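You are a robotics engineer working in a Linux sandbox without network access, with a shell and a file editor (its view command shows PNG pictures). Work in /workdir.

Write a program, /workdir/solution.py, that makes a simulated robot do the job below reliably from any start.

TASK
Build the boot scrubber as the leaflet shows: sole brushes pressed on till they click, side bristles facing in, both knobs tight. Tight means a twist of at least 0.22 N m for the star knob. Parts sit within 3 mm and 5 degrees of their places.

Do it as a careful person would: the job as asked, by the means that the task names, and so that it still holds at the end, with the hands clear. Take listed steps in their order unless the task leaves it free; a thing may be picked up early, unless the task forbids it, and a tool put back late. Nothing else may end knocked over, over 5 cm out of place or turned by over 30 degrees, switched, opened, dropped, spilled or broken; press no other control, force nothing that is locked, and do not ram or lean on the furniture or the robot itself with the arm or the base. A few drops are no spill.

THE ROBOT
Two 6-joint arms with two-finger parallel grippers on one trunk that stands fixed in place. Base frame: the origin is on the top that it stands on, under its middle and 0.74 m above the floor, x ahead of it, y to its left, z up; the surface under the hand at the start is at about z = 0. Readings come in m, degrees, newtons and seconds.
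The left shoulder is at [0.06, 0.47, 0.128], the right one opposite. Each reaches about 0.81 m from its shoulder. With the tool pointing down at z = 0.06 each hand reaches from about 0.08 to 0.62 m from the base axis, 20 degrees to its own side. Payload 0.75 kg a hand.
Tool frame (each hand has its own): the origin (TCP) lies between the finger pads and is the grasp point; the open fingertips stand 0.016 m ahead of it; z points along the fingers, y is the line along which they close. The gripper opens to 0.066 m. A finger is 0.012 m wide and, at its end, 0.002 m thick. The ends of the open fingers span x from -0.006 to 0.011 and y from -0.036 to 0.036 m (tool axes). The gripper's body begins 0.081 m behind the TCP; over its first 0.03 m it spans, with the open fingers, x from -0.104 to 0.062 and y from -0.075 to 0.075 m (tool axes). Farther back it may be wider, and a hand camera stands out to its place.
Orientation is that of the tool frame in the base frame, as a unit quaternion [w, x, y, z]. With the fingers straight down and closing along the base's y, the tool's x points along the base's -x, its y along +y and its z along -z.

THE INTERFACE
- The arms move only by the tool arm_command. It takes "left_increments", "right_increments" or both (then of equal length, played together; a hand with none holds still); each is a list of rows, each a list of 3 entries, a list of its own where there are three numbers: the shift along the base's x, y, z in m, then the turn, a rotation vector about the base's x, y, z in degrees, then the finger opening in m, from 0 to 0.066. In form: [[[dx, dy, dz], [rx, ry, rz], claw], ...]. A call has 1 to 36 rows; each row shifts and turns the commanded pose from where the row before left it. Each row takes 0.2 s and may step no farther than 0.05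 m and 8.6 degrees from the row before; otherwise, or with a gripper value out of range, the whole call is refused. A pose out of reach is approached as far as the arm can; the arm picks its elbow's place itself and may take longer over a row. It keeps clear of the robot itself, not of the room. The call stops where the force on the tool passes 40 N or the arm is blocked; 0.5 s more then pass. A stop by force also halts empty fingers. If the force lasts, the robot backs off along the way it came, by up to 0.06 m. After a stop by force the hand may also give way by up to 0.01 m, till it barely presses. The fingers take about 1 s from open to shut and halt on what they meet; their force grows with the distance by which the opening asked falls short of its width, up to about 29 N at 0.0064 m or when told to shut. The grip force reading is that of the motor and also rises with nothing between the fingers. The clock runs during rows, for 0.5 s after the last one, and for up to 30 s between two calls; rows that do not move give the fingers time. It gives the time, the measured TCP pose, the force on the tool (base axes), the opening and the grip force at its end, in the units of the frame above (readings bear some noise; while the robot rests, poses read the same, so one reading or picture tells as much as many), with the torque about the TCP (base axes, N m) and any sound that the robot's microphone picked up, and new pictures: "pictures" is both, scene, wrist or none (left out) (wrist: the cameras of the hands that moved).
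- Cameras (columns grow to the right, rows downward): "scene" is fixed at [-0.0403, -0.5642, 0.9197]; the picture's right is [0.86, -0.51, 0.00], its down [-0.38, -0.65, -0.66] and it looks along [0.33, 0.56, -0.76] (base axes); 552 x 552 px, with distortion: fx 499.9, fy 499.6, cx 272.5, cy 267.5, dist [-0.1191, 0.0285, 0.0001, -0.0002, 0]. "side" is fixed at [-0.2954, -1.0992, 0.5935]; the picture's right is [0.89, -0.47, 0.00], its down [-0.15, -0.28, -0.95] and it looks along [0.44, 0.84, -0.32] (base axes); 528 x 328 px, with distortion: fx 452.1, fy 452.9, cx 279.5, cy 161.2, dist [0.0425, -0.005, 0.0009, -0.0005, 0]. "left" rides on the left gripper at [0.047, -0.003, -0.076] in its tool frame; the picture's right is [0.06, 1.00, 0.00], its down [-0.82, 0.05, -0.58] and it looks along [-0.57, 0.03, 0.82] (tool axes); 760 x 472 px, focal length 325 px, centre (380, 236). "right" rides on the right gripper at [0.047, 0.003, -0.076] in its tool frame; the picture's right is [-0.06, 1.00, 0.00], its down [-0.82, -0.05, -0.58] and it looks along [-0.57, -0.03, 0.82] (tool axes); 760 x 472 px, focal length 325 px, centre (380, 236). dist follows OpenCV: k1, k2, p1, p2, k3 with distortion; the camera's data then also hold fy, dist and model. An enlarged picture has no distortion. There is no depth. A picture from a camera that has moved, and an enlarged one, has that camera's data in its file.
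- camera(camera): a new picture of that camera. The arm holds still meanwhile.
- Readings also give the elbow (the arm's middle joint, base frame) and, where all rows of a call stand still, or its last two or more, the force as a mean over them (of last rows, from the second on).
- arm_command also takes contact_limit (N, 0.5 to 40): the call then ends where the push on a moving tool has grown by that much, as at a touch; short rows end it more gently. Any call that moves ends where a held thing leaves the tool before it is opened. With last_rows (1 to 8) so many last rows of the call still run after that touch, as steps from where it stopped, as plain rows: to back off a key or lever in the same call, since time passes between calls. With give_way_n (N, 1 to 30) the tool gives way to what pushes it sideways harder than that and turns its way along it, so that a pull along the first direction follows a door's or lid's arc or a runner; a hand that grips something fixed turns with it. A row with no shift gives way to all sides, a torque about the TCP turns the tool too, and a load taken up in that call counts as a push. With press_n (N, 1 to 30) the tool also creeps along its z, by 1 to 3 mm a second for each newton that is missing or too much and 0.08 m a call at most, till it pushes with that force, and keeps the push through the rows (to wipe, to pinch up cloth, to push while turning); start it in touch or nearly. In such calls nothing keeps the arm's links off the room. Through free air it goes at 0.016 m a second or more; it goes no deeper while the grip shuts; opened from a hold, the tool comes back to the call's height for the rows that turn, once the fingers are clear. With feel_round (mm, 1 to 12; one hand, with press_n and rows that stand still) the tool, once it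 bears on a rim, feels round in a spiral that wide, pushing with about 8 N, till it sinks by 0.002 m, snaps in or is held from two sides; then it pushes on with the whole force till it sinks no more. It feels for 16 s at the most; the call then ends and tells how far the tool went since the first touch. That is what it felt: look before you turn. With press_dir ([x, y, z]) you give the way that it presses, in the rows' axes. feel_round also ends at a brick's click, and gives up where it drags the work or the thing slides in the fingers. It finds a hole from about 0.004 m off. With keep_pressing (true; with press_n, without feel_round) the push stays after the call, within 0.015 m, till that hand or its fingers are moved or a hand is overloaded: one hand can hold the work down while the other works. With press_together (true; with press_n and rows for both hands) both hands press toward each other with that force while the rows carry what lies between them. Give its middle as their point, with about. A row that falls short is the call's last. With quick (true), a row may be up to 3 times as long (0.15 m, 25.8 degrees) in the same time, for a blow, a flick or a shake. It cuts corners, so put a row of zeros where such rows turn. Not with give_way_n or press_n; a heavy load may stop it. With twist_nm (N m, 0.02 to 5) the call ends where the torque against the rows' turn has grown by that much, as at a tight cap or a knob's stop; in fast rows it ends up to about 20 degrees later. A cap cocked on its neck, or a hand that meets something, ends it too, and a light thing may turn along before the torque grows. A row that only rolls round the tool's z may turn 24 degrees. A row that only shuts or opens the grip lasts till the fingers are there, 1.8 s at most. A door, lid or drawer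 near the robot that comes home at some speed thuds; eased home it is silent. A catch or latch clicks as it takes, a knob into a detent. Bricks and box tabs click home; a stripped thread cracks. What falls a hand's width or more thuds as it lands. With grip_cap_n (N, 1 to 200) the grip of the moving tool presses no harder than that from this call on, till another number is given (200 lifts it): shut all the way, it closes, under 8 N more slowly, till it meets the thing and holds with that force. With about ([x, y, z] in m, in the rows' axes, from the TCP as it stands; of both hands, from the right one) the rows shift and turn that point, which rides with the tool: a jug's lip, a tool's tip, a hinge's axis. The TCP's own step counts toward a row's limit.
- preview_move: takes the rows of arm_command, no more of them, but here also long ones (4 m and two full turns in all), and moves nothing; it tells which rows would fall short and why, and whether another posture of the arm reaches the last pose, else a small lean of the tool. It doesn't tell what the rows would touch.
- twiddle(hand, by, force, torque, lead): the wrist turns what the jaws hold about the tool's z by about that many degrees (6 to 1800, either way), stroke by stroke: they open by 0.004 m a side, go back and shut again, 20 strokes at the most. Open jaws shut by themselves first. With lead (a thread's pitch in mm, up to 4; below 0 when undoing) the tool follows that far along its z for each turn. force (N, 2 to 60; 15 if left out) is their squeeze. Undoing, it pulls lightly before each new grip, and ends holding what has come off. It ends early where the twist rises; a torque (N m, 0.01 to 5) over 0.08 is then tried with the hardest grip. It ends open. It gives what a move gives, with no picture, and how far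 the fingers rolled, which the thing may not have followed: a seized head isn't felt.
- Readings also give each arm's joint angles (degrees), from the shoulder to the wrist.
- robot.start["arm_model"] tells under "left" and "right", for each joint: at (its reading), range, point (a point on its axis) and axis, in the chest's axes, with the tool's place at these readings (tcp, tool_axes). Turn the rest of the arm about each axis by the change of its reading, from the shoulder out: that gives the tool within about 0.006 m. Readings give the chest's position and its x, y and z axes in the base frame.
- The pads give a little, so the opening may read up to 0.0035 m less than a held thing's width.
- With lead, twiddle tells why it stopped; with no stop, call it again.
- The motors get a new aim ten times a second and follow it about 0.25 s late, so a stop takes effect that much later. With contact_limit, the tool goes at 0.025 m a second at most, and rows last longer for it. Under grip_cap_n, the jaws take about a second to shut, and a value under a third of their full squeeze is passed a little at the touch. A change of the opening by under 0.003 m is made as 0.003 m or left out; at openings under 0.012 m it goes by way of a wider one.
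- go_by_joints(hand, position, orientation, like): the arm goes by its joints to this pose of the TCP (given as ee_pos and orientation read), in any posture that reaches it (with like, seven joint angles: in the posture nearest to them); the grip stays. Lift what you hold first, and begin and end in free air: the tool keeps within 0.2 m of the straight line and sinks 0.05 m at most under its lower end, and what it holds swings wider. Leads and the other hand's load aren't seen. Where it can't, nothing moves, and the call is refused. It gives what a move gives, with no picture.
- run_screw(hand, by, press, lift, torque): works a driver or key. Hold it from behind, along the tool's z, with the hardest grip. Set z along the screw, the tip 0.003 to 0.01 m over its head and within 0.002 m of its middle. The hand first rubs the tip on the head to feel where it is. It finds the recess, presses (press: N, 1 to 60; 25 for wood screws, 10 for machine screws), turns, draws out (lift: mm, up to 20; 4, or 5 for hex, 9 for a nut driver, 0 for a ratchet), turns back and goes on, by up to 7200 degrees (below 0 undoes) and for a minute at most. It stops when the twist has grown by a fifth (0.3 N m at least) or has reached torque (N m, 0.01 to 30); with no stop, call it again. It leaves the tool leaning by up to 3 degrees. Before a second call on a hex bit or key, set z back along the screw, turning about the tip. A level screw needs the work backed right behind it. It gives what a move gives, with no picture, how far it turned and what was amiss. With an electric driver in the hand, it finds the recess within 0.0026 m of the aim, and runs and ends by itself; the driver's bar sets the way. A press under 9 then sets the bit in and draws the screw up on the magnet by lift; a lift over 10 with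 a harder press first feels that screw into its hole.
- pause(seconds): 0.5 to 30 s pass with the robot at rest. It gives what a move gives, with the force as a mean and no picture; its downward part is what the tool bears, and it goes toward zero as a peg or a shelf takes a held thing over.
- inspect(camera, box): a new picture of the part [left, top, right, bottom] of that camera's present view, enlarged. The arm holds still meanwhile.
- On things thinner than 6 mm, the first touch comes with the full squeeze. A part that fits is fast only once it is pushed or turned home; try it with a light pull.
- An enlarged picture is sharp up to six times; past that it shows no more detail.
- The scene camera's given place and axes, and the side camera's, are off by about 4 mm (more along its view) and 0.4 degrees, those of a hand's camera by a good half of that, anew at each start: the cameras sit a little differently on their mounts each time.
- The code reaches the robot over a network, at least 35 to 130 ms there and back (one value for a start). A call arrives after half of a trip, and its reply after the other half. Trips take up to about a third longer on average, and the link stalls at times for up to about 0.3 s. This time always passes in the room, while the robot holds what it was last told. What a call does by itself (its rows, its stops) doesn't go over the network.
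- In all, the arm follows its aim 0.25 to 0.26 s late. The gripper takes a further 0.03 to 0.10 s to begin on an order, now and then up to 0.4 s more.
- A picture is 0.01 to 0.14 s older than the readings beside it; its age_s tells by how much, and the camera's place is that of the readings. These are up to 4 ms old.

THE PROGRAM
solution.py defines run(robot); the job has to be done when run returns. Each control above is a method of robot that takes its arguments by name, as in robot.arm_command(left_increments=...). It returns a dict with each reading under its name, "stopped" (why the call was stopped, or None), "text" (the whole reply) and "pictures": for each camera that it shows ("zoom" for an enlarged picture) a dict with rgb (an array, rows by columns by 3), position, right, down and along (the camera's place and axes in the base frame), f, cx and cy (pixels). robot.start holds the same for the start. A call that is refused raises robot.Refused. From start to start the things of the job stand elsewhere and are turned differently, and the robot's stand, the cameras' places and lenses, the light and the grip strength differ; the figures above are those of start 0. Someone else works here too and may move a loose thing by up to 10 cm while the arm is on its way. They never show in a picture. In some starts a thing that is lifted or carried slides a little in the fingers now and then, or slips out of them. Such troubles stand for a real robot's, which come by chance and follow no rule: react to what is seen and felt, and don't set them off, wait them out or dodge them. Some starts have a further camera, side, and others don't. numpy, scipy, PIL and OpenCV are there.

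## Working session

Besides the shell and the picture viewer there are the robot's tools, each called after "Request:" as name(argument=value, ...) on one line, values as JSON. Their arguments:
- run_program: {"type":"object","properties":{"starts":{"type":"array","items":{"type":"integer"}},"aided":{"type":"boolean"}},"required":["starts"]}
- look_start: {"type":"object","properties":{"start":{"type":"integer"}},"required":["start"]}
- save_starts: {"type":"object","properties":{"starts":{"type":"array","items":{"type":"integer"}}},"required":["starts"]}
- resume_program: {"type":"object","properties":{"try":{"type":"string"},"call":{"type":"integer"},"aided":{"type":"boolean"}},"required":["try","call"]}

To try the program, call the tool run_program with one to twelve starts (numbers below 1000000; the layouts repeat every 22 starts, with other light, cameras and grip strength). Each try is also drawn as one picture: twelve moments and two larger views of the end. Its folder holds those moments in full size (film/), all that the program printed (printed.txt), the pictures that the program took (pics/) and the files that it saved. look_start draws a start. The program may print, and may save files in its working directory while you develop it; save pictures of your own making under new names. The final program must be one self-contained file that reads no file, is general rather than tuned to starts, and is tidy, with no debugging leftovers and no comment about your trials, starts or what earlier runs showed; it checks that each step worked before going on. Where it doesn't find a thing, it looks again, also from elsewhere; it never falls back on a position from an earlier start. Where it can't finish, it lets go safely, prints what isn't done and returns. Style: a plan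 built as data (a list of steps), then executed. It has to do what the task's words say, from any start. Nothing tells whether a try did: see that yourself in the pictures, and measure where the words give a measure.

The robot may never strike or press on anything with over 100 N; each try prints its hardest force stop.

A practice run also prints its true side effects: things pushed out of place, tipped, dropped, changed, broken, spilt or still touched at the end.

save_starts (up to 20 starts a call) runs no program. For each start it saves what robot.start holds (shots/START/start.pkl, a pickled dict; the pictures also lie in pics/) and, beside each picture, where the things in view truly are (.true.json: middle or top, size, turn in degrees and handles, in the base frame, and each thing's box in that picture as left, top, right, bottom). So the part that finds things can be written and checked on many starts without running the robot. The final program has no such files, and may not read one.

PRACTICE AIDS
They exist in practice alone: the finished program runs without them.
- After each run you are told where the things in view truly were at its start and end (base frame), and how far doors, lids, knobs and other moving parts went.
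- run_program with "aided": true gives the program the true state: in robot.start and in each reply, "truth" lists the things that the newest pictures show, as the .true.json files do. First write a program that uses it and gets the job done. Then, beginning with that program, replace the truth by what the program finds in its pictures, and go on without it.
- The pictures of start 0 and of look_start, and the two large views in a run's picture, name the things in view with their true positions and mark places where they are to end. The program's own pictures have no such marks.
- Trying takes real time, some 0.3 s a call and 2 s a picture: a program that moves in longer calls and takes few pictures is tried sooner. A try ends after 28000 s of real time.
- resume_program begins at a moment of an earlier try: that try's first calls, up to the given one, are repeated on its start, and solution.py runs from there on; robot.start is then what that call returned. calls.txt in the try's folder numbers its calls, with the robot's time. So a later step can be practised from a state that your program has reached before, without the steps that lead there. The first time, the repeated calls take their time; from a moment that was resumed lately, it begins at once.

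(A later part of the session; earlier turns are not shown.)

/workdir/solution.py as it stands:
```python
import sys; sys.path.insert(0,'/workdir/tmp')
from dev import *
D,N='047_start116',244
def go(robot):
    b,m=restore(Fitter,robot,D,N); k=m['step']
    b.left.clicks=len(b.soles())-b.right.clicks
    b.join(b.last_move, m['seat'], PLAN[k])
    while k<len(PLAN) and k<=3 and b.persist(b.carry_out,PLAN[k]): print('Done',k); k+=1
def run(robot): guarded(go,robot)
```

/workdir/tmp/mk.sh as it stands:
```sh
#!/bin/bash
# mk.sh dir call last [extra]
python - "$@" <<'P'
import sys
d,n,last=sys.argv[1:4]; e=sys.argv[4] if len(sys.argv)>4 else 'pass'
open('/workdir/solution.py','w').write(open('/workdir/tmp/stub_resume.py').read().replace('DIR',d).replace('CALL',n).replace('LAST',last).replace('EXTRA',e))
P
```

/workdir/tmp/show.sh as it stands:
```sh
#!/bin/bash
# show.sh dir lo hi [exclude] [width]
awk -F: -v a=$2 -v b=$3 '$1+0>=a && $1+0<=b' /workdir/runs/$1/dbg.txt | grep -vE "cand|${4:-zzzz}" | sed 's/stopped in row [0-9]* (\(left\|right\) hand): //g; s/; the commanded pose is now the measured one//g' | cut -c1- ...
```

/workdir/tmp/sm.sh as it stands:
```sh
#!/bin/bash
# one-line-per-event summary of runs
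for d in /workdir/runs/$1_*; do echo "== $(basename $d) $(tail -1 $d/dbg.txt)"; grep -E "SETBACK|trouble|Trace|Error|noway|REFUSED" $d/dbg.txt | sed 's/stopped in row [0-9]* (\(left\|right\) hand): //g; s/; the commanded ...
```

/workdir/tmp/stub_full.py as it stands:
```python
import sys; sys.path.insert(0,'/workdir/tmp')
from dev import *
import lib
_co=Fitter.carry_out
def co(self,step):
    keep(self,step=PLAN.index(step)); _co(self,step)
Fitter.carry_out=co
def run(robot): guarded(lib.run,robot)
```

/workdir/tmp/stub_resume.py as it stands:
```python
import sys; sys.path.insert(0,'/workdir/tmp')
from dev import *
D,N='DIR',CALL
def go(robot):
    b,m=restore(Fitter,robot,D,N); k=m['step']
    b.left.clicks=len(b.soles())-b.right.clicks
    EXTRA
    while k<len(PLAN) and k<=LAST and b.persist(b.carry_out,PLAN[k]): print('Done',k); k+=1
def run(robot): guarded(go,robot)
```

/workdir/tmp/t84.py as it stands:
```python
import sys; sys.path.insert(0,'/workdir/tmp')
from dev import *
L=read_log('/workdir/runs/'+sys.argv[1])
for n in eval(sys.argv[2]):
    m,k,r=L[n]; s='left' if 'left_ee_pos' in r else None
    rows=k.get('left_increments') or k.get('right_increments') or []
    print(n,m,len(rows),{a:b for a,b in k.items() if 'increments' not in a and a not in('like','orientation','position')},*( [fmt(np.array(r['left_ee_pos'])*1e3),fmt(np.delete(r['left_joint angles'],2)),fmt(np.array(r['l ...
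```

Request:
resume_program(try="047_start116", call=327)

```text
start 116: the program ran to its end; ended at 723 s after 15 calls; force stops 0; side effects: wj scraper is still touched; picture: runs/048_start116/film.png
truly, at the start (base frame, m): scrubber frame middle [0.254, 0.112, 0.061], turned -19.0 degrees; mud bar middle [0.483, 0.063, 0.038], turned -93.0 degrees; blue side brush middle [0.421, -0.107, 0.032], turned 86.0 degrees; blue side brush middle [0.307, -0.187, 0.033], turned -99.0 degrees; black sole brush middle [0.249, 0.364, 0.031], turned -93.0 degrees; yellow sole brush middle [0.246, 0.3, 0.031], turned -93.0 degrees; black sole brush middle [0.294, 0.479, 0.022], turned 87.0 degrees; star knob middle [0.56, 0.38, 0.015], turned -39.0 degrees; star knob middle [0.462, 0.216, 0.015], turned 74.0 degrees; yellow glove cap middle [0.4, -0.385, 0.036], turned -90.0 degrees; blower unit middle [0.316, -0.6, 0.043], turned -90.0 degrees; blue filter cover middle [0.26, -0.348, 0.022], turned -90.0 degrees; sole brush board middle [0.289, 0.362, 0.004], turned -93.0 degrees; orange boot nozzle middle [0.383, -0.311, 0.048], turned -90.0 degrees; short tube middle [0.475, -0.385, 0.052], turned -90.0 degrees; long tube middle [0.475, -0.311, 0.082], turned -90.0 degrees
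truly, at the end (base frame, m): scrubber frame middle [0.253, 0.114, 0.061], turned -20.0 degrees; mud bar middle [0.221, 0.033, 0.108], turned 161.0 degrees; blue side brush middle [0.421, -0.107, 0.032], turned 86.0 degrees; blue side brush middle [0.307, -0.187, 0.033], turned -99.0 degrees; black sole brush middle [0.212, 0.148, 0.031], turned 160.0 degrees; yellow sole brush middle [0.259, 0.131, 0.031], turned -20.0 degrees; black sole brush middle [0.306, 0.114, 0.031], turned 160.0 degrees; star knob middle [0.56, 0.38, 0.015], turned -39.0 degrees; star knob middle [0.462, 0.216, 0.015], turned 74.0 degrees; side brush board middle [0.314, -0.144, 0.015], turned -99.0 degrees; bar holder middle [0.481, 0.064, 0.011], turned -93.0 degrees; air filter middle [0.26, -0.892, 0.019], turned 0.0 degrees; handle board middle [0.26, -1.08, 0.074], turned 0.0 degrees; sole brush board middle [0.289, 0.363, 0.004], turned -93.0 degrees; long green panel middle [0.26, -1.12, 0.029], turned 0.0 degrees; orange boot nozzle middle [0.383, -0.889, 0.048], turned -90.0 degrees
CRASH ^^^^^^^^^^^^^^^^^^^^^^^^^^^
AttributeError: Can't get local object 'go.<locals>.<lambda>'
```

```bash
cd /workdir; tmp/show.sh 048_start116 327 500 "route|preview|in step|stage|frame|stock" 170 | head -50; tmp/mk.sh 047_start116 244 3 "b.join(b.last_move, m['seat'], PLAN[k])"
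```

```text
330:0 in slots (0.974 0.974 0.853) <225.2 32.1 23.1|y71.5 t9.9>
330:0 seek mud bar <225.2 32.1 23.1|y71.5 t9.9>
335:709 in slots (0.848 0.847 0.844) <224.2 31.7 24.2|y71.0 t10.9>
335:709 seek mud bar <224.2 31.7 24.2|y71.0 t10.9>
335:709 ground 0.00793 [7.21 7.22 41.3 41.3] <224.2 31.7 24.2|y71.0 t10.9>
335:709 plan mud bar 1132 -0.3 left <0.0 0.0 48.0|y90.0 t180.0> <221.1 32.1 8.0|y70.9 t0.1> 0.027 0.016
337:713 pre <223.9 31.4 24.4|y71.0 t10.9> (0.942 0.707 0.953) [-0.30 -0.35 0.12 0.06 -0.00 0.02]
340:719 at grip [-0.41 0.46 2.14 -2.56 0.63 2.19] [-0.70 -0.70 1.60]
341:720 shut 0.0043 0.005 [-1.00 1.10 3.40] [0.73 -0.64 -3.04 0.04 -0.12 -0.11]
342:722 lifted 0.0043 [-0.40 0.70 -4.00]
342:722 ',k); k+=1
342:722 real 23 cpu 2.55
```

Request:
resume_program(try="047_start116", call=244)

```text
start 116: the program ran to its end; ended at 630 s after 47 calls; force stops 0; side effects: none; picture: runs/049_start116/film.png
truly, at the start (base frame, m): scrubber frame middle [0.254, 0.112, 0.061], turned -19.0 degrees; mud bar middle [0.483, 0.063, 0.038], turned -93.0 degrees; blue side brush middle [0.421, -0.107, 0.032], turned 86.0 degrees; blue side brush middle [0.307, -0.187, 0.033], turned -99.0 degrees; black sole brush middle [0.249, 0.364, 0.031], turned -93.0 degrees; yellow sole brush middle [0.246, 0.3, 0.031], turned -93.0 degrees; black sole brush middle [0.294, 0.479, 0.022], turned 87.0 degrees; star knob middle [0.56, 0.38, 0.015], turned -39.0 degrees; star knob middle [0.462, 0.216, 0.015], turned 74.0 degrees; yellow glove cap middle [0.4, -0.385, 0.036], turned -90.0 degrees; blower unit middle [0.316, -0.6, 0.043], turned -90.0 degrees; blue filter cover middle [0.26, -0.348, 0.022], turned -90.0 degrees; sole brush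 board middle [0.289, 0.362, 0.004], turned -93.0 degrees; orange boot nozzle middle [0.383, -0.311, 0.048], turned -90.0 degrees; short tube middle [0.475, -0.385, 0.052], turned -90.0 degrees; long tube middle [0.475, -0.311, 0.082], turned -90.0 degrees
truly, at the end (base frame, m): scrubber frame middle [0.254, 0.112, 0.061], turned -19.0 degrees; mud bar middle [0.225, 0.029, 0.038], turned 161.0 degrees; blue side brush middle [0.421, -0.107, 0.032], turned 86.0 degrees; blue side brush middle [0.307, -0.187, 0.033], turned -99.0 degrees; black sole brush middle [0.213, 0.145, 0.031], turned 161.0 degrees; yellow sole brush middle [0.26, 0.129, 0.031], turned -19.0 degrees; black sole brush middle [0.307, 0.113, 0.031], turned 161.0 degrees; star knob middle [0.56, 0.38, 0.015], turned -39.0 degrees; star knob middle [0.462, 0.216, 0.015], turned 74.0 degrees; sole brush board middle [0.289, 0.363, 0.004], turned -93.0 degrees; air filter middle [0.26, -0.892, 0.019], turned 0.0 degrees; handle board middle [0.26, -1.08, 0.074], turned 0.0 degrees; long green panel middle [0.26, -1.12, 0.029], turned 0.0 degrees; orange boot nozzle middle [0.383, -0.889, 0.048], turned -90.0 degrees; filter board middle [0.36, -0.852, 0.012], turned -90.0 degrees; long green panel middle [0.26, -1.16, 0.029], turned 0.0 degrees
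Done 3
```

```bash
cd /workdir; tmp/show.sh 049_start116 244 500 "route|preview|in step|stage|frame|stock" 170 | head -40
```

```text
250:525 wider 0.138 (0.354 0.0796)
250:525 measure (0.0998 0.556 0.642) [-0.58 0.66 -0.40 0.04 -0.01 -0.05] (0.6 0.932) [4.05 0.59 22.1 0.73 -1.18 -0.39]
256:543 tipped [-1.45 0.82 27.2 -0.26 -0.11 -0.10] [-2.80 4.80 -0.40] 0.0043
257:547 slid 6 0 [-0.34 -2.48 6.19 -1.15 -0.37 -0.10] [-1.10 0.50 11.0] 0.0043
258:551 slid 6 0 [-0.24 -2.28 6.19 -1.15 -0.37 -0.10] [-0.80 1.60 6.50] 0.0043
259:556 slid 8 0.7 [-0.08 -2.29 5.91 -1.67 -0.61 -0.08] [-0.20 -0.90 6.80] 0.0044
260:560 slid 8 1.3 [-0.49 -2.39 5.79 -1.77 -0.59 0.04] [-1.30 2.40 3.70] 0.0044
261:564 slid 12 1.3 [-0.29 -2.49 5.49 -1.77 -0.59 0.04] [-1.50 1.70 10.4] 0.0044
262:566 eased [-0.04 -0.98 5.41 -1.06 -0.62 0.11] [-1.60 1.70 0.30]
270:574 measure (0.29 0.608 0.73) [-0.53 0.82 -0.63 0.04 0.02 -0.06] (0.668 0.932) [1.00 0.98 3.99 -2.55 0.17 0.35]
276:591 tipped [0.65 -0.74 22.8 0.28 -0.25 -0.01] [1.20 -3.40 -1.40] 0.0044
277:596 slid 6 0 [-0.43 -1.04 1.94 -1.23 -0.74 0.10] [2.20 -2.10 4.70] 0.0043
278:600 slid 6 0 [-0.43 -0.94 1.84 -1.23 -0.74 0.10] [0.80 -2.60 4.20] 0.0043
279:602 eased [-0.63 -0.44 1.97 -1.10 -0.64 0.07] [0.30 0.70 3.80]
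280:604 let go <222.7 29.2 9.3|y-108.4 t1.3> [0.60 -1.20 0.40] 3
291:630 measure (0.659 0.731 0.646) [-1.44 -1.78 -0.56 -0.14 0.04 -0.08] (0.718 0.972 0.958) [-1.24 -1.61 0.15 0.37 -0.07 -0.14]
291:630 SEAT mud bar 0.908 [-0.31 0.51 0.49 0.51 -0.07 -0.06]
291:630 real 144 cpu 5.95
```

```bash
cd /workdir; cp tmp/stub_full.py solution.py; rm -rf tmp/src_050; cp -r src tmp/src_050
```

```text
(no output)
```

Request:
run_program(starts=[114,115,118,120,122])

```text
start 114: the program ran to its end; ended at 1842 s after 744 calls; force stops 0; side effects: none; picture: runs/050_start114/film.png
truly, at the start (base frame, m): scrubber frame middle [0.271, 0.124, 0.061], turned -90.0 degrees; mud bar middle [0.441, 0.079, 0.038], turned -83.0 degrees; blue side brush middle [0.316, -0.1, 0.033], turned -83.0 degrees; blue side brush middle [0.326, -0.187, 0.033], turned -83.0 degrees; black sole brush middle [0.241, 0.366, 0.025], turned -91.0 degrees; yellow sole brush middle [0.29, 0.291, 0.031], turned -90.0 degrees; black sole brush middle [0.288, 0.501, 0.021], turned 108.0 degrees; star knob middle [0.546, 0.396, 0.015], turned 73.0 degrees; star knob middle [0.45, 0.496, 0.015], turned -155.0 degrees; yellow glove cap middle [0.4, -0.385, 0.036], turned -90.0 degrees; blower unit middle [0.316, -0.6, 0.043], turned -90.0 degrees; sole brush board middle [0.33, 0.355, 0.004], turned -90.0 degrees; blue filter cover middle [0.26, -0.348, 0.022], turned -90.0 degrees; orange boot nozzle middle [0.383, -0.311, 0.048], turned -90.0 degrees; short tube middle [0.475, -0.385, 0.052], turned -90.0 degrees; long tube middle [0.475, -0.311, 0.082], turned -90.0 degrees
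truly, at the end (base frame, m): scrubber frame middle [0.271, 0.124, 0.061], turned -90.0 degrees; mud bar middle [0.183, 0.125, 0.038], turned -90.0 degrees; blue side brush middle [0.288, 0.041, 0.085], turned -90.0 degrees; blue side brush middle [0.288, 0.209, 0.085], turned 90.0 degrees; black sole brush middle [0.289, 0.174, 0.031], turned 90.0 degrees; yellow sole brush middle [0.289, 0.124, 0.031], turned -90.0 degrees; black sole brush middle [0.289, 0.074, 0.031], turned 90.0 degrees; star knob middle [0.289, 0.224, 0.124], turned 18.0 degrees; star knob middle [0.289, 0.024, 0.124], turned 138.0 degrees; sole brush board middle [0.33, 0.355, 0.004], turned -90.0 degrees; air filter middle [0.26, -0.892, 0.019], turned 0.0 degrees; handle board middle [0.26, -1.08, 0.074], turned 0.0 degrees; long green panel middle [0.26, -1.12, 0.029], turned 0.0 degrees; orange boot nozzle middle [0.383, -0.889, 0.048], turned -90.0 degrees; filter board middle [0.36, -0.852, 0.012], turned -90.0 degrees; long green panel middle [0.26, -1.16, 0.029], turned 0.0 degrees
Done: yellow sole brush on the middle pins
Setback: the left arm was stopped: stopped in row 5 (left hand): the held thing left the tool; the commanded pose is now the measured one
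Done: first black sole brush on outer pins
Done: second black sole brush on outer pins
Done: mud bar in its slots
Setback: the left arm was stopped: stopped in row 8 (left hand): the held thing left the tool; the commanded pose is now the measured one
Done: first side brush on its stud
Setback: the side brush has moved
Setback: the right arm was stopped: stopped in row 6 (right hand): the held thing left the tool; the commanded pose is now the measured one
Done: second side brush on its stud
Done: first star knob tight
Done: second star knob tight

start 115: the program ran to its end; ended at 1455 s after 570 calls; force stops 0; side effects: none; picture: runs/050_start115/film.png
truly, at the start (base frame, m): scrubber frame middle [0.28, 0.112, 0.061], turned -89.0 degrees; mud bar middle [0.478, 0.145, 0.038], turned -93.0 degrees; blue side brush middle [0.266, -0.102, 0.033], turned -100.0 degrees; blue side brush middle [0.251, -0.189, 0.033], turned -100.0 degrees; black sole brush middle [0.29, 0.355, 0.031], turned -90.0 degrees; yellow sole brush middle [0.29, 0.291, 0.031], turned -90.0 degrees; black sole brush middle [0.276, 0.447, 0.024], turned 103.0 degrees; star knob middle [0.404, 0.413, 0.023], turned 113.0 degrees; star knob middle [0.499, 0.492, 0.015], turned -62.0 degrees; yellow glove cap middle [0.4, -0.385, 0.036], turned -90.0 degrees; blower unit middle [0.316, -0.6, 0.043], turned -90.0 degrees; blue filter cover middle [0.26, -0.348, 0.022], turned -90.0 degrees; orange boot nozzle middle [0.383, -0.311, 0.048], turned -90.0 degrees; short tube middle [0.475, -0.385, 0.052], turned -90.0 degrees; long tube middle [0.475, -0.311, 0.082], turned -90.0 degrees; sole brush board middle [0.33, 0.355, 0.004], turned -90.0 degrees
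truly, at the end (base frame, m): scrubber frame middle [0.28, 0.113, 0.061], turned -89.0 degrees; mud bar middle [0.191, 0.112, 0.038], turned -89.0 degrees; blue side brush middle [0.296, 0.197, 0.085], turned 91.0 degrees; blue side brush middle [0.298, 0.029, 0.085], turned -88.0 degrees; black sole brush middle [0.297, 0.163, 0.031], turned -89.0 degrees; yellow sole brush middle [0.297, 0.113, 0.031], turned -89.0 degrees; black sole brush middle [0.298, 0.063, 0.031], turned -89.0 degrees; star knob middle [0.296, 0.213, 0.124], turned 79.0 degrees; star knob middle [0.299, 0.013, 0.124], turned -160.0 degrees; sole brush board middle [0.33, 0.355, 0.004], turned -90.0 degrees; air filter middle [0.26, -0.892, 0.019], turned 0.0 degrees; handle board middle [0.26, -1.08, 0.074], turned 0.0 degrees; long green panel middle [0.26, -1.12, 0.029], turned 0.0 degrees; orange boot nozzle middle [0.383, -0.889, 0.048], turned -90.0 degrees; bar holder middle [0.475, 0.146, 0.011], turned -93.0 degrees; filter board middle [0.36, -0.852, 0.012], turned -90.0 degrees
Done: yellow sole brush on the middle pins
Done: first black sole brush on outer pins
Done: second black sole brush on outer pins
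Done: mud bar in its slots
Done: first side brush on its stud
Done: second side brush on its stud
Done: first star knob tight
Done: second star knob tight

start 118: the program ran to its end; ended at 1596 s after 658 calls; force stops 0; side effects: none; picture: runs/050_start118/film.png
truly, at the start (base frame, m): scrubber frame middle [0.302, 0.108, 0.061], turned -89.0 degrees; mud bar middle [0.477, 0.044, 0.038], turned -105.0 degrees; blue side brush middle [0.407, -0.126, 0.033], turned -91.0 degrees; blue side brush middle [0.309, -0.216, 0.032], turned 87.0 degrees; black sole brush middle [0.332, 0.299, 0.025], turned 104.0 degrees; yellow sole brush middle [0.471, 0.411, 0.021], turned 0.0 degrees; black sole brush middle [0.289, 0.487, 0.021], turned 118.0 degrees; star knob middle [0.412, 0.525, 0.015], turned 75.0 degrees; star knob middle [0.477, 0.17, 0.015], turned -102.0 degrees; yellow glove cap middle [0.4, -0.385, 0.036], turned -90.0 degrees; blower unit middle [0.316, -0.6, 0.043], turned -90.0 degrees; blue filter cover middle [0.26, -0.348, 0.022], turned -90.0 degrees; orange boot nozzle middle [0.383, -0.311, 0.048], turned -90.0 degrees; short tube middle [0.475, -0.385, 0.052], turned -90.0 degrees; sole brush board middle [0.33, 0.355, 0.004], turned -90.0 degrees; long tube middle [0.475, -0.311, 0.082], turned -90.0 degrees
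truly, at the end (base frame, m): scrubber frame middle [0.302, 0.108, 0.061], turned -89.0 degrees; mud bar middle [0.215, 0.105, 0.038], turned 91.0 degrees; blue side brush middle [0.318, 0.192, 0.085], turned 91.0 degrees; blue side brush middle [0.322, 0.024, 0.085], turned -89.0 degrees; black sole brush middle [0.321, 0.058, 0.031], turned -89.0 degrees; yellow sole brush middle [0.32, 0.108, 0.031], turned 91.0 degrees; black sole brush middle [0.319, 0.158, 0.031], turned 91.0 degrees; star knob middle [0.318, 0.208, 0.124], turned 79.0 degrees; star knob middle [0.322, 0.008, 0.124], turned 27.0 degrees; sole brush board middle [0.33, 0.355, 0.004], turned -90.0 degrees; air filter middle [0.26, -0.892, 0.019], turned 0.0 degrees; handle board middle [0.26, -1.08, 0.074], turned 0.0 degrees; long green panel middle [0.26, -1.12, 0.029], turned 0.0 degrees; orange boot nozzle middle [0.383, -0.889, 0.048], turned -90.0 degrees; filter board middle [0.36, -0.852, 0.012], turned -90.0 degrees; long green panel middle [0.26, -1.16, 0.029], turned 0.0 degrees
Done: yellow sole brush on the middle pins
Done: first black sole brush on outer pins
Done: second black sole brush on outer pins
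Done: mud bar in its slots
Done: first side brush on its stud
Done: second side brush on its stud
Done: first star knob tight
Done: second star knob tight

start 120: the program ran to its end; ended at 1719 s after 667 calls; force stops 0; side effects: none; picture: runs/050_start120/film.png
truly, at the start (base frame, m): scrubber frame middle [0.276, 0.116, 0.061], turned -93.0 degrees; mud bar middle [0.481, 0.074, 0.038], turned -88.0 degrees; blue side brush middle [0.447, -0.144, 0.025], turned -25.0 degrees; blue side brush middle [0.172, -0.158, 0.032], turned 122.0 degrees; black sole brush middle [0.29, 0.355, 0.031], turned -90.0 degrees; yellow sole brush middle [0.29, 0.291, 0.031], turned -90.0 degrees; black sole brush middle [0.314, 0.48, 0.022], turned 62.0 degrees; star knob middle [0.502, 0.379, 0.015], turned -153.0 degrees; star knob middle [0.421, 0.512, 0.015], turned 67.0 degrees; yellow glove cap middle [0.4, -0.385, 0.036], turned -90.0 degrees; blower unit middle [0.316, -0.6, 0.043], turned -90.0 degrees; blue filter cover middle [0.26, -0.348, 0.022], turned -90.0 degrees; sole brush board middle [0.33, 0.355, 0.004], turned -90.0 degrees; orange boot nozzle middle [0.383, -0.311, 0.048], turned -90.0 degrees; short tube middle [0.475, -0.385, 0.052], turned -90.0 degrees; long tube middle [0.475, -0.311, 0.082], turned -90.0 degrees
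truly, at the end (base frame, m): scrubber frame middle [0.275, 0.117, 0.061], turned -93.0 degrees; mud bar middle [0.187, 0.121, 0.038], turned -93.0 degrees; blue side brush middle [0.297, 0.2, 0.085], turned 87.0 degrees; blue side brush middle [0.288, 0.032, 0.085], turned -91.0 degrees; black sole brush middle [0.296, 0.166, 0.031], turned -93.0 degrees; yellow sole brush middle [0.293, 0.116, 0.031], turned -93.0 degrees; black sole brush middle [0.291, 0.066, 0.031], turned -93.0 degrees; star knob middle [0.289, 0.016, 0.124], turned 12.0 degrees; star knob middle [0.298, 0.216, 0.124], turned -42.0 degrees; sole brush board middle [0.33, 0.355, 0.004], turned -90.0 degrees; air filter middle [0.26, -0.892, 0.019], turned 0.0 degrees; handle board middle [0.26, -1.08, 0.074], turned 0.0 degrees; long green panel middle [0.26, -1.12, 0.029], turned 0.0 degrees; orange boot nozzle middle [0.383, -0.889, 0.048], turned -90.0 degrees; filter board middle [0.36, -0.852, 0.012], turned -90.0 degrees; long green panel middle [0.26, -1.16, 0.029], turned 0.0 degrees
Done: yellow sole brush on the middle pins
Done: first black sole brush on outer pins
Setback: the black sole brush has moved
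Done: second black sole brush on outer pins
Done: mud bar in its slots
Done: first side brush on its stud
Done: second side brush on its stud
Done: first star knob tight
Done: second star knob tight

start 122: the program ran to its end; ended at 1584 s after 616 calls; force stops 0; side effects: none; picture: runs/050_start122/film.png
truly, at the start (base frame, m): scrubber frame middle [0.213, 0.124, 0.061], turned 4.0 degrees; mud bar middle [0.417, 0.074, 0.038], turned -88.0 degrees; blue side brush middle [0.296, -0.094, 0.033], turned -87.0 degrees; blue side brush middle [0.3, -0.182, 0.033], turned -87.0 degrees; black sole brush middle [0.362, 0.503, 0.017], turned 84.0 degrees; yellow sole brush middle [0.181, 0.287, 0.025], turned -88.0 degrees; black sole brush middle [0.297, 0.351, 0.025], turned -172.0 degrees; star knob middle [0.417, 0.21, 0.015], turned -43.0 degrees; star knob middle [0.512, 0.359, 0.015], turned 170.0 degrees; yellow glove cap middle [0.4, -0.385, 0.036], turned -90.0 degrees; blower unit middle [0.316, -0.6, 0.043], turned -90.0 degrees; blue filter cover middle [0.26, -0.348, 0.022], turned -90.0 degrees; orange boot nozzle middle [0.383, -0.311, 0.048], turned -90.0 degrees; short tube middle [0.475, -0.385, 0.052], turned -90.0 degrees; sole brush board middle [0.295, 0.348, 0.004], turned -87.0 degrees; long tube middle [0.475, -0.311, 0.082], turned -90.0 degrees
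truly, at the end (base frame, m): scrubber frame middle [0.212, 0.124, 0.061], turned 4.0 degrees; mud bar middle [0.217, 0.036, 0.038], turned -176.0 degrees; blue side brush middle [0.295, 0.147, 0.085], turned 4.0 degrees; blue side brush middle [0.127, 0.136, 0.085], turned -176.0 degrees; black sole brush middle [0.161, 0.139, 0.031], turned -176.0 degrees; yellow sole brush middle [0.211, 0.142, 0.031], turned 4.0 degrees; black sole brush middle [0.261, 0.146, 0.031], turned 4.0 degrees; star knob middle [0.311, 0.149, 0.124], turned -68.0 degrees; star knob middle [0.111, 0.136, 0.124], turned 48.0 degrees; sole brush board middle [0.294, 0.348, 0.004], turned -87.0 degrees; air filter middle [0.26, -0.892, 0.019], turned 0.0 degrees; handle board middle [0.26, -1.08, 0.074], turned 0.0 degrees; long green panel middle [0.26, -1.12, 0.029], turned 0.0 degrees; orange boot nozzle middle [0.383, -0.889, 0.048], turned -90.0 degrees; filter board middle [0.36, -0.852, 0.012], turned -90.0 degrees; long green panel middle [0.26, -1.16, 0.029], turned 0.0 degrees
Done: yellow sole brush on the middle pins
Done: first black sole brush on outer pins
Done: second black sole brush on outer pins
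Done: mud bar in its slots
Done: first side brush on its stud
Done: second side brush on its stud
Done: first star knob tight
Done: second star knob tight
```

```bash
cd /workdir; tmp/sm.sh 050; grep -c leant runs/050_*/dbg.txt
```

```text
== 050_start114 744:1842 real 1.75e+03 cpu 193
118:286 SETBACK the left arm was stopped: the held thing left the tool
341:768 SETBACK the left arm was stopped: the held thing left the tool
457:1096 SETBACK the side brush has moved
476:1142 SETBACK the right arm was stopped: the held thing left the tool
== 050_start115 570:1454 real 1.52e+03 cpu 118
== 050_start118 658:1596 real 1.54e+03 cpu 111
== 050_start120 667:1719 real 1.65e+03 cpu 175
182:427 SETBACK the black sole brush has moved
== 050_start122 616:1584 real 1.57e+03 cpu 102
runs/050_start114/dbg.txt:0
runs/050_start115/dbg.txt:0
runs/050_start118/dbg.txt:0
runs/050_start120/dbg.txt:0
runs/050_start122/dbg.txt:0
```

Request:
run_program(starts=[123,124,125,126,129])

```text
start 123: the program ran to its end; ended at 1559 s after 662 calls; force stops 0; side effects: none; picture: runs/051_start123/film.png
truly, at the start (base frame, m): scrubber frame middle [0.241, 0.103, 0.061], turned -178.0 degrees; mud bar middle [0.441, 0.121, 0.038], turned -87.0 degrees; blue side brush middle [0.345, -0.088, 0.033], turned -88.0 degrees; blue side brush middle [0.319, -0.196, 0.033], turned -90.0 degrees; black sole brush middle [0.351, 0.328, 0.025], turned 81.0 degrees; yellow sole brush middle [0.272, 0.264, 0.031], turned -89.0 degrees; black sole brush middle [0.28, 0.487, 0.017], turned -63.0 degrees; star knob middle [0.512, 0.342, 0.015], turned 9.0 degrees; star knob middle [0.397, 0.406, 0.023], turned -7.0 degrees; yellow glove cap middle [0.4, -0.385, 0.036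], turned -90.0 degrees; blower unit middle [0.316, -0.6, 0.043], turned -90.0 degrees; blue filter cover middle [0.26, -0.348, 0.022], turned -90.0 degrees; orange boot nozzle middle [0.383, -0.311, 0.048], turned -90.0 degrees; short tube middle [0.475, -0.385, 0.052], turned -90.0 degrees; long tube middle [0.475, -0.311, 0.082], turned -90.0 degrees; cover board middle [0.36, -0.348, 0.012], turned -90.0 degrees
truly, at the end (base frame, m): scrubber frame middle [0.24, 0.104, 0.061], turned -178.0 degrees; mud bar middle [0.238, 0.192, 0.038], turned -178.0 degrees; blue side brush middle [0.157, 0.082, 0.085], turned -177.0 degrees; blue side brush middle [0.325, 0.089, 0.085], turned 2.0 degrees; black sole brush middle [0.191, 0.084, 0.031], turned -178.0 degrees; yellow sole brush middle [0.241, 0.086, 0.031], turned -178.0 degrees; black sole brush middle [0.291, 0.088, 0.031], turned -178.0 degrees; star knob middle [0.341, 0.09, 0.124], turned -80.0 degrees; star knob middle [0.141, 0.082, 0.124], turned 52.0 degrees; sole brush board middle [0.311, 0.328, 0.004], turned -89.0 degrees; air filter middle [0.26, -0.892, 0.019], turned 0.0 degrees; handle board middle [0.26, -1.08, 0.074], turned 0.0 degrees; long green panel middle [0.26, -1.12, 0.029], turned 0.0 degrees; bar holder middle [0.439, 0.121, 0.011], turned -87.0 degrees; orange boot nozzle middle [0.383, -0.889, 0.048], turned -90.0 degrees; filter board middle [0.36, -0.852, 0.012], turned -90.0 degrees
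Done: yellow sole brush on the middle pins
Done: first black sole brush on outer pins
Done: second black sole brush on outer pins
Done: mud bar in its slots
Setback: the right arm was stopped: stopped in row 5 (right hand): the held thing left the tool; the commanded pose is now the measured one
Done: first side brush on its stud
Done: second side brush on its stud
Setback: the part isn't held as it should be
Done: first star knob tight
Done: second star knob tight

start 124: the program ran to its end; ended at 1586 s after 631 calls; force stops 1, the hardest at 45 N; side effects: none; picture: runs/051_start124/film.png
truly, at the start (base frame, m): scrubber frame middle [0.324, 0.114, 0.061], turned -90.0 degrees; mud bar middle [0.473, 0.095, 0.038], turned -87.0 degrees; blue side brush middle [0.157, -0.129, 0.033], turned 56.0 degrees; blue side brush middle [0.346, -0.205, 0.032], turned 116.0 degrees; black sole brush middle [0.351, 0.389, 0.025], turned 96.0 degrees; yellow sole brush middle [0.295, 0.312, 0.031], turned -78.0 degrees; black sole brush middle [0.298, 0.484, 0.023], turned 94.0 degrees; star knob middle [0.483, 0.422, 0.015], turned -1.0 degrees; star knob middle [0.471, 0.337, 0.015], turned -58.0 degrees; yellow glove cap middle [0.4, -0.385, 0.036], turned -90.0 degrees; blower unit middle [0.316, -0.6, 0.043], turned -90.0 degrees; blue filter cover middle [0.26, -0.348, 0.022], turned -90.0 degrees; orange boot nozzle middle [0.383, -0.311, 0.048], turned -90.0 degrees; short tube middle [0.475, -0.385, 0.052], turned -90.0 degrees; long tube middle [0.475, -0.311, 0.082], turned -90.0 degrees; cover board middle [0.36, -0.348, 0.012], turned -90.0 degrees
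truly, at the end (base frame, m): scrubber frame middle [0.324, 0.114, 0.061], turned -90.0 degrees; mud bar middle [0.236, 0.114, 0.038], turned -90.0 degrees; blue side brush middle [0.341, 0.197, 0.085], turned 90.0 degrees; blue side brush middle [0.342, 0.03, 0.085], turned -90.0 degrees; black sole brush middle [0.342, 0.064, 0.031], turned 90.0 degrees; yellow sole brush middle [0.342, 0.114, 0.031], turned -90.0 degrees; black sole brush middle [0.342, 0.164, 0.031], turned 90.0 degrees; star knob middle [0.341, 0.214, 0.124], turned -41.0 degrees; star knob middle [0.342, 0.014, 0.124], turned -100.0 degrees; sole brush board middle [0.322, 0.383, 0.004], turned -78.0 degrees; air filter middle [0.26, -0.892, 0.019], turned 0.0 degrees; handle board middle [0.26, -1.08, 0.074], turned 0.0 degrees; long green panel middle [0.26, -1.12, 0.029], turned 0.0 degrees; orange boot nozzle middle [0.383, -0.889, 0.048], turned -90.0 degrees; filter board middle [0.36, -0.852, 0.012], turned -90.0 degrees; long green panel middle [0.26, -1.16, 0.029], turned 0.0 degrees
Done: yellow sole brush on the middle pins
Setback: the left arm was stopped: stopped in row 5 (left hand): the force on the tool passed its limit at 45 N (the readings are from after the stop); the commanded pose is now the measured one
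Done: first black sole brush on outer pins
Done: second black sole brush on outer pins
Done: mud bar in its slots
Done: first side brush on its stud
Done: second side brush on its stud
Done: first star knob tight
Done: second star knob tight

start 125: the program ran to its end; ended at 1493 s after 618 calls; force stops 0; side effects: none; picture: runs/051_start125/film.png
truly, at the start (base frame, m): scrubber frame middle [0.269, 0.097, 0.061], turned 0.0 degrees; mud bar middle [0.451, 0.108, 0.038], turned -78.0 degrees; blue side brush middle [0.394, -0.09, 0.033], turned -89.0 degrees; blue side brush middle [0.395, -0.178, 0.033], turned -89.0 degrees; black sole brush middle [0.288, 0.494, 0.017], turned -113.0 degrees; yellow sole brush middle [0.513, 0.424, 0.017], turned -31.0 degrees; black sole brush middle [0.255, 0.389, 0.031], turned -87.0 degrees; star knob middle [0.199, 0.322, 0.023], turned -144.0 degrees; star knob middle [0.49, 0.284, 0.015], turned -69.0 degrees; yellow glove cap middle [0.4, -0.385, 0.036], turned -90.0 degrees; sole brush board middle [0.299, 0.328, 0.004], turned -87.0 degrees; blower unit middle [0.316, -0.6, 0.043], turned -90.0 degrees; blue filter cover middle [0.26, -0.348, 0.022], turned -90.0 degrees; orange boot nozzle middle [0.383, -0.311, 0.048], turned -90.0 degrees; short tube middle [0.475, -0.385, 0.052], turned -90.0 degrees; long tube middle [0.475, -0.311, 0.082], turned -90.0 degrees
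truly, at the end (base frame, m): scrubber frame middle [0.269, 0.098, 0.061], turned 0.0 degrees; mud bar middle [0.27, 0.009, 0.038], turned 180.0 degrees; blue side brush middle [0.354, 0.115, 0.085], turned 0.0 degrees; blue side brush middle [0.185, 0.115, 0.085], turned 179.0 degrees; black sole brush middle [0.219, 0.116, 0.031], turned 0.0 degrees; yellow sole brush middle [0.269, 0.116, 0.031], turned 180.0 degrees; black sole brush middle [0.319, 0.115, 0.031], turned 180.0 degrees; star knob middle [0.169, 0.116, 0.124], turned 167.0 degrees; star knob middle [0.369, 0.115, 0.124], turned -164.0 degrees; sole brush board middle [0.299, 0.328, 0.004], turned -87.0 degrees; air filter middle [0.26, -0.892, 0.019], turned 0.0 degrees; handle board middle [0.26, -1.08, 0.074], turned 0.0 degrees; long green panel middle [0.26, -1.12, 0.029], turned 0.0 degrees; orange boot nozzle middle [0.383, -0.889, 0.048], turned -90.0 degrees; filter board middle [0.36, -0.852, 0.012], turned -90.0 degrees; long green panel middle [0.26, -1.16, 0.029], turned 0.0 degrees
Done: yellow sole brush on the middle pins
Done: first black sole brush on outer pins
Done: second black sole brush on outer pins
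Done: mud bar in its slots
Done: first side brush on its stud
Done: second side brush on its stud
Done: first star knob tight
Done: second star knob tight

start 126: the program ran to its end; ended at 1606 s after 646 calls; force stops 0; side effects: none; picture: runs/051_start126/film.png
truly, at the start (base frame, m): scrubber frame middle [0.273, 0.129, 0.061], turned -178.0 degrees; mud bar middle [0.472, 0.053, 0.038], turned -71.0 degrees; blue side brush middle [0.332, -0.069, 0.033], turned -91.0 degrees; blue side brush middle [0.141, -0.093, 0.032], turned 77.0 degrees; black sole brush middle [0.52, 0.489, 0.017], turned -87.0 degrees; yellow sole brush middle [0.287, 0.358, 0.025], turned -34.0 degrees; black sole brush middle [0.441, 0.375, 0.025], turned -90.0 degrees; star knob middle [0.427, 0.309, 0.023], turned -113.0 degrees; star knob middle [0.493, 0.311, 0.015], turned 169.0 degrees; sole brush board middle [0.331, 0.35, 0.004], turned -91.0 degrees; yellow glove cap middle [0.4, -0.385, 0.036], turned -90.0 degrees; blower unit middle [0.316, -0.6, 0.043], turned -90.0 degrees; blue filter cover middle [0.26, -0.348, 0.022], turned -90.0 degrees; orange boot nozzle middle [0.383, -0.311, 0.048], turned -90.0 degrees; short tube middle [0.475, -0.385, 0.052], turned -90.0 degrees; long tube middle [0.475, -0.311, 0.082], turned -90.0 degrees
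truly, at the end (base frame, m): scrubber frame middle [0.273, 0.129, 0.061], turned -178.0 degrees; mud bar middle [0.269, 0.217, 0.038], turned -178.0 degrees; blue side brush middle [0.357, 0.114, 0.085], turned 2.0 degrees; blue side brush middle [0.19, 0.108, 0.085], turned -177.0 degrees; black sole brush middle [0.223, 0.109, 0.031], turned 2.0 degrees; yellow sole brush middle [0.273, 0.111, 0.031], turned 2.0 degrees; black sole brush middle [0.323, 0.113, 0.031], turned 2.0 degrees; star knob middle [0.373, 0.115, 0.124], turned -127.0 degrees; star knob middle [0.173, 0.107, 0.124], turned 111.0 degrees; sole brush board middle [0.331, 0.35, 0.004], turned -91.0 degrees; air filter middle [0.26, -0.892, 0.019], turned 0.0 degrees; handle board middle [0.26, -1.08, 0.074], turned 0.0 degrees; long green panel middle [0.26, -1.12, 0.029], turned 0.0 degrees; orange boot nozzle middle [0.383, -0.889, 0.048], turned -90.0 degrees; filter board middle [0.36, -0.852, 0.012], turned -90.0 degrees; long green panel middle [0.26, -1.16, 0.029], turned 0.0 degrees
Done: yellow sole brush on the middle pins
Done: first black sole brush on outer pins
Setback: the black sole brush has moved
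Done: second black sole brush on outer pins
Done: mud bar in its slots
Done: first side brush on its stud
Done: second side brush on its stud
Done: first star knob tight
Done: second star knob tight

start 129: the program ran to its end; ended at 1414 s after 581 calls; force stops 0; side effects: none; picture: runs/051_start129/film.png
truly, at the start (base frame, m): scrubber frame middle [0.26, 0.136, 0.061], turned -178.0 degrees; mud bar middle [0.448, 0.097, 0.038], turned -75.0 degrees; blue side brush middle [0.408, -0.143, 0.025], turned -19.0 degrees; blue side brush middle [0.204, -0.173, 0.033], turned -59.0 degrees; black sole brush middle [0.29, 0.355, 0.031], turned -90.0 degrees; yellow sole brush middle [0.518, 0.495, 0.017], turned 96.0 degrees; black sole brush middle [0.269, 0.446, 0.023], turned 91.0 degrees; star knob middle [0.468, 0.255, 0.015], turned 77.0 degrees; star knob middle [0.538, 0.343, 0.015], turned -55.0 degrees; sole brush board middle [0.33, 0.355, 0.004], turned -90.0 degrees; yellow glove cap middle [0.4, -0.385, 0.036], turned -90.0 degrees; blower unit middle [0.316, -0.6, 0.043], turned -90.0 degrees; blue filter cover middle [0.26, -0.348, 0.022], turned -90.0 degrees; orange boot nozzle middle [0.383, -0.311, 0.048], turned -90.0 degrees; short tube middle [0.475, -0.385, 0.052], turned -90.0 degrees; long tube middle [0.475, -0.311, 0.082], turned -90.0 degrees
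truly, at the end (base frame, m): scrubber frame middle [0.259, 0.136, 0.061], turned -178.0 degrees; mud bar middle [0.256, 0.224, 0.038], turned 2.0 degrees; blue side brush middle [0.176, 0.115, 0.085], turned -178.0 degrees; blue side brush middle [0.343, 0.12, 0.085], turned 0.0 degrees; black sole brush middle [0.31, 0.12, 0.031], turned -178.0 degrees; yellow sole brush middle [0.26, 0.118, 0.031], turned -178.0 degrees; black sole brush middle [0.21, 0.117, 0.031], turned -178.0 degrees; star knob middle [0.36, 0.121, 0.124], turned 53.0 degrees; star knob middle [0.16, 0.115, 0.124], turned -131.0 degrees; sole brush board middle [0.33, 0.355, 0.004], turned -90.0 degrees; air filter middle [0.26, -0.892, 0.019], turned 0.0 degrees; handle board middle [0.26, -1.08, 0.074], turned 0.0 degrees; long green panel middle [0.26, -1.12, 0.029], turned 0.0 degrees; orange boot nozzle middle [0.383, -0.889, 0.048], turned -90.0 degrees; filter board middle [0.36, -0.852, 0.012], turned -90.0 degrees; yellow glove cap middle [0.4, -0.815, 0.036], turned -90.0 degrees
Done: yellow sole brush on the middle pins
Done: first black sole brush on outer pins
Done: second black sole brush on outer pins
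Done: mud bar in its slots
Done: first side brush on its stud
Done: second side brush on its stud
Done: first star knob tight
Done: second star knob tight
```

```bash
cd /workdir; tmp/sm.sh 051; grep -c leant runs/051_*/dbg.txt
```

```text
== 051_start123 662:1559 real 1.44e+03 cpu 107
310:679 SETBACK the right arm was stopped: the held thing left the tool
407:895 trouble the left arm was stopped: the held thing left the tool
407:895 SETBACK the part isn't held as it should be
== 051_start124 631:1586 real 1.48e+03 cpu 115
112:287 SETBACK the left arm was stopped: the force on the tool passed its limit at 45 N (the readings are fro
== 051_start125 618:1493 real 1.4e+03 cpu 93.4
== 051_start126 646:1606 real 1.5e+03 cpu 114
206:480 SETBACK the black sole brush has moved
== 051_start129 581:1414 real 1.29e+03 cpu 95.3
runs/051_start123/dbg.txt:0
runs/051_start124/dbg.txt:0
runs/051_start125/dbg.txt:0
runs/051_start126/dbg.txt:0
runs/051_start129/dbg.txt:0
```

```bash
cd /workdir; tmp/show.sh 051_start124 96 135 "preview|in step|stock| frame " 190 | head -34; python tmp/t84.py 051_start124 "range(105,114)" | cut -c1-200; ls runs/051_start124/s1[0-2]*
```

```text
98:246 seek black sole brush None
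102:259 seek black sole brush <359.8 366.6 25.4|y-174.1 t92.0>
102:259 ground 0.00791 [7.64 7.90 8.27 8.53] <359.7 366.6 25.2|y-174.0 t92.0>
102:259 plan black sole brush 0
102:259 stage 1 2222
102:259 plan black sole brush 47 2.6 left <-18.0 0.0 22.5|y0.0 t90.0> <287.0 367.0 16.9|y-45.0 t32.0> 0.066 0.052
104:267 pre <362.0 365.7 25.0|y-174.2 t92.0> (0.934 0.864 0.744) [2.30 -0.85 -0.20 0.01 -0.18 -0.17]
107:273 at grip [-0.62 0.55 1.62 0.27 2.24 -5.96] [1.20 1.30 1.70]
108:274 shut 0.044 0.045 [1.00 0.50 6.60] [0.27 0.45 -1.94 -0.03 0.14 0.22]
109:277 lifted 0.044 [-0.70 -0.20 -3.90]
109:277 route 3 1
112:287    ! arm_command the force on the tool passed its limit at 45 N (the readings are from after the stop) the force on the tool passed its limit at 45 N (the readings are from after the
112:287 SETBACK the left arm was stopped: the force on the tool passed its limit at 45 N (the readings are from after the stop)
113:288 route 3 8
117:301 set 2 [-0.40 -0.43 2.99 -0.44 0.08 -0.22] [0.70 -0.40 1.40]
118:302 set -2 [0.31 -0.14 0.31 -0.32 -0.03 -0.22] [-1.30 -0.20 13.4]
119:304 set -5 [0.51 -0.23 -0.06 -0.42 -0.27 -0.22] [-4.50 1.20 22.8]
121:307 let go <362.3 365.8 24.8|y-174.2 t92.5> [0.70 -0.30 0.30] 1
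125:314 KEPT 1 step
128:314 seek black sole brush <366.1 375.3 18.6|y-175.1 t92.0>
128:314 seek black sole brush <247.0 374.4 92.6|y161.4 t100.5>
133:331 seek black sole brush None
105 arm_command 6 {} [351.5 392.6 74.7] [13.6 -1.40 122.5 2.20 61.1 20.4] [0.00 -0.20 1.40] 0.066  []
106 arm_command 4 {} [351.8 392.0 66.4] [13.6 -0.60 123.4 2.40 59.1 20.3] [0.60 -0.40 1.50] 0.066  []
107 arm_command 8 {'contact_limit': 20} [352.7 391.5 39.2] [13.6 2.80 125.5 2.60 53.6 20.1] [1.20 1.30 1.70] 0.066  []
108 arm_command 3 {} [352.4 391.4 38.9] [13.7 2.80 125.6 2.60 53.6 19.9] [1.00 0.50 6.60] 0.044  []
109 arm_command 8 {} [351.4 391.6 97.0] [13.6 -3.50 120.2 2.50 65.5 20.3] [-0.70 -0.20 -3.90] 0.044  []
110 arm_command 32 {} [285.2 369.3 88.8] [-2.90 15.5 119.2 34.3 96.2 119.9] [-2.80 -0.80 -0.30] 0.044  []
111 arm_command 6 {} [284.4 367.6 72.3] [-3.00 17.9 120.3 35.0 93.7 118.5] [0.30 -1.70 11.4] 0.044  []
112 arm_command 5 {} [285.4 366.5 71.8] [-3.00 17.8 120.3 35.3 93.2 119.2] [0.80 -0.40 8.40] 0.044 stopped in row 5 (left hand): the force on the tool passed its limit at 45 N (the readings are from a
113 go_by_joints 0 {'hand': 'left'} [285.5 366.4 71.8] [-3.00 17.8 120.3 35.3 93.2 119.3] [3.60 -1.90 1.30] 0.044  []
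runs/051_start124/s102_black.jpg
runs/051_start124/s104_pre.jpg
```

```bash
cd /workdir; grep -E "seek" runs/051_start124/dbg.txt | awk -F: '$1<150' | cut -c1-100 | head -32; grep -n "" runs/051_start124/calls.txt | sed -n 96,100p | cut -c1-120; ls runs/051_start124/pics | grep -E "^(09[0-9]|1[0-1][0-9])_.*png" | tr '\n' ' '
```

```text
5:6 seek frame <322.5 117.3 1.2|y0.8 t0.2>
56:140 seek yellow sole brush <302.8 312.4 6.7|y-168.6 t0.1>
56:140 seek side brush <345.3 -191.5 32.8|y25.5 t6.1>
56:140 seek side brush <171.7 -115.7 33.5|y-34.4 t2.2>
56:140 seek black sole brush <361.0 366.0 25.4|y-174.2 t92.6>
56:140 seek black sole brush <297.5 463.2 24.9|y160.6 t97.4>
56:140 seek star knob <490.7 421.4 -1.2|y148.7 t0.8>
56:140 seek star knob <479.1 336.7 -1.2|y92.0 t1.3>
56:140 seek board <328.6 382.6 -0.1|y-168.5 t0.1>
56:140 seek mud bar <478.0 93.3 8.0|y2.8 t0.0>
59:140 seek black sole brush None
63:170 seek yellow sole brush <303.0 311.5 6.1|y-168.6 t1.4>
98:246 seek black sole brush None
102:259 seek black sole brush <359.8 366.6 25.4|y-174.1 t92.0>
128:314 seek black sole brush <366.1 375.3 18.6|y-175.1 t92.0>
128:314 seek black sole brush <247.0 374.4 92.6|y161.4 t100.5>
133:331 seek black sole brush None
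147:368 seek black sole brush <298.1 461.9 25.2|y164.3 t98.2>
96:96 246.8 s inspect
97:97 247.1 s inspect
98:98 247.3 s inspect
99:99 251.5 s arm_command
100:100 251.7 s camera
092_zoom.png 095_left.png 097_left.png 098_zoom.png 113_left.png 117_left.png 
```

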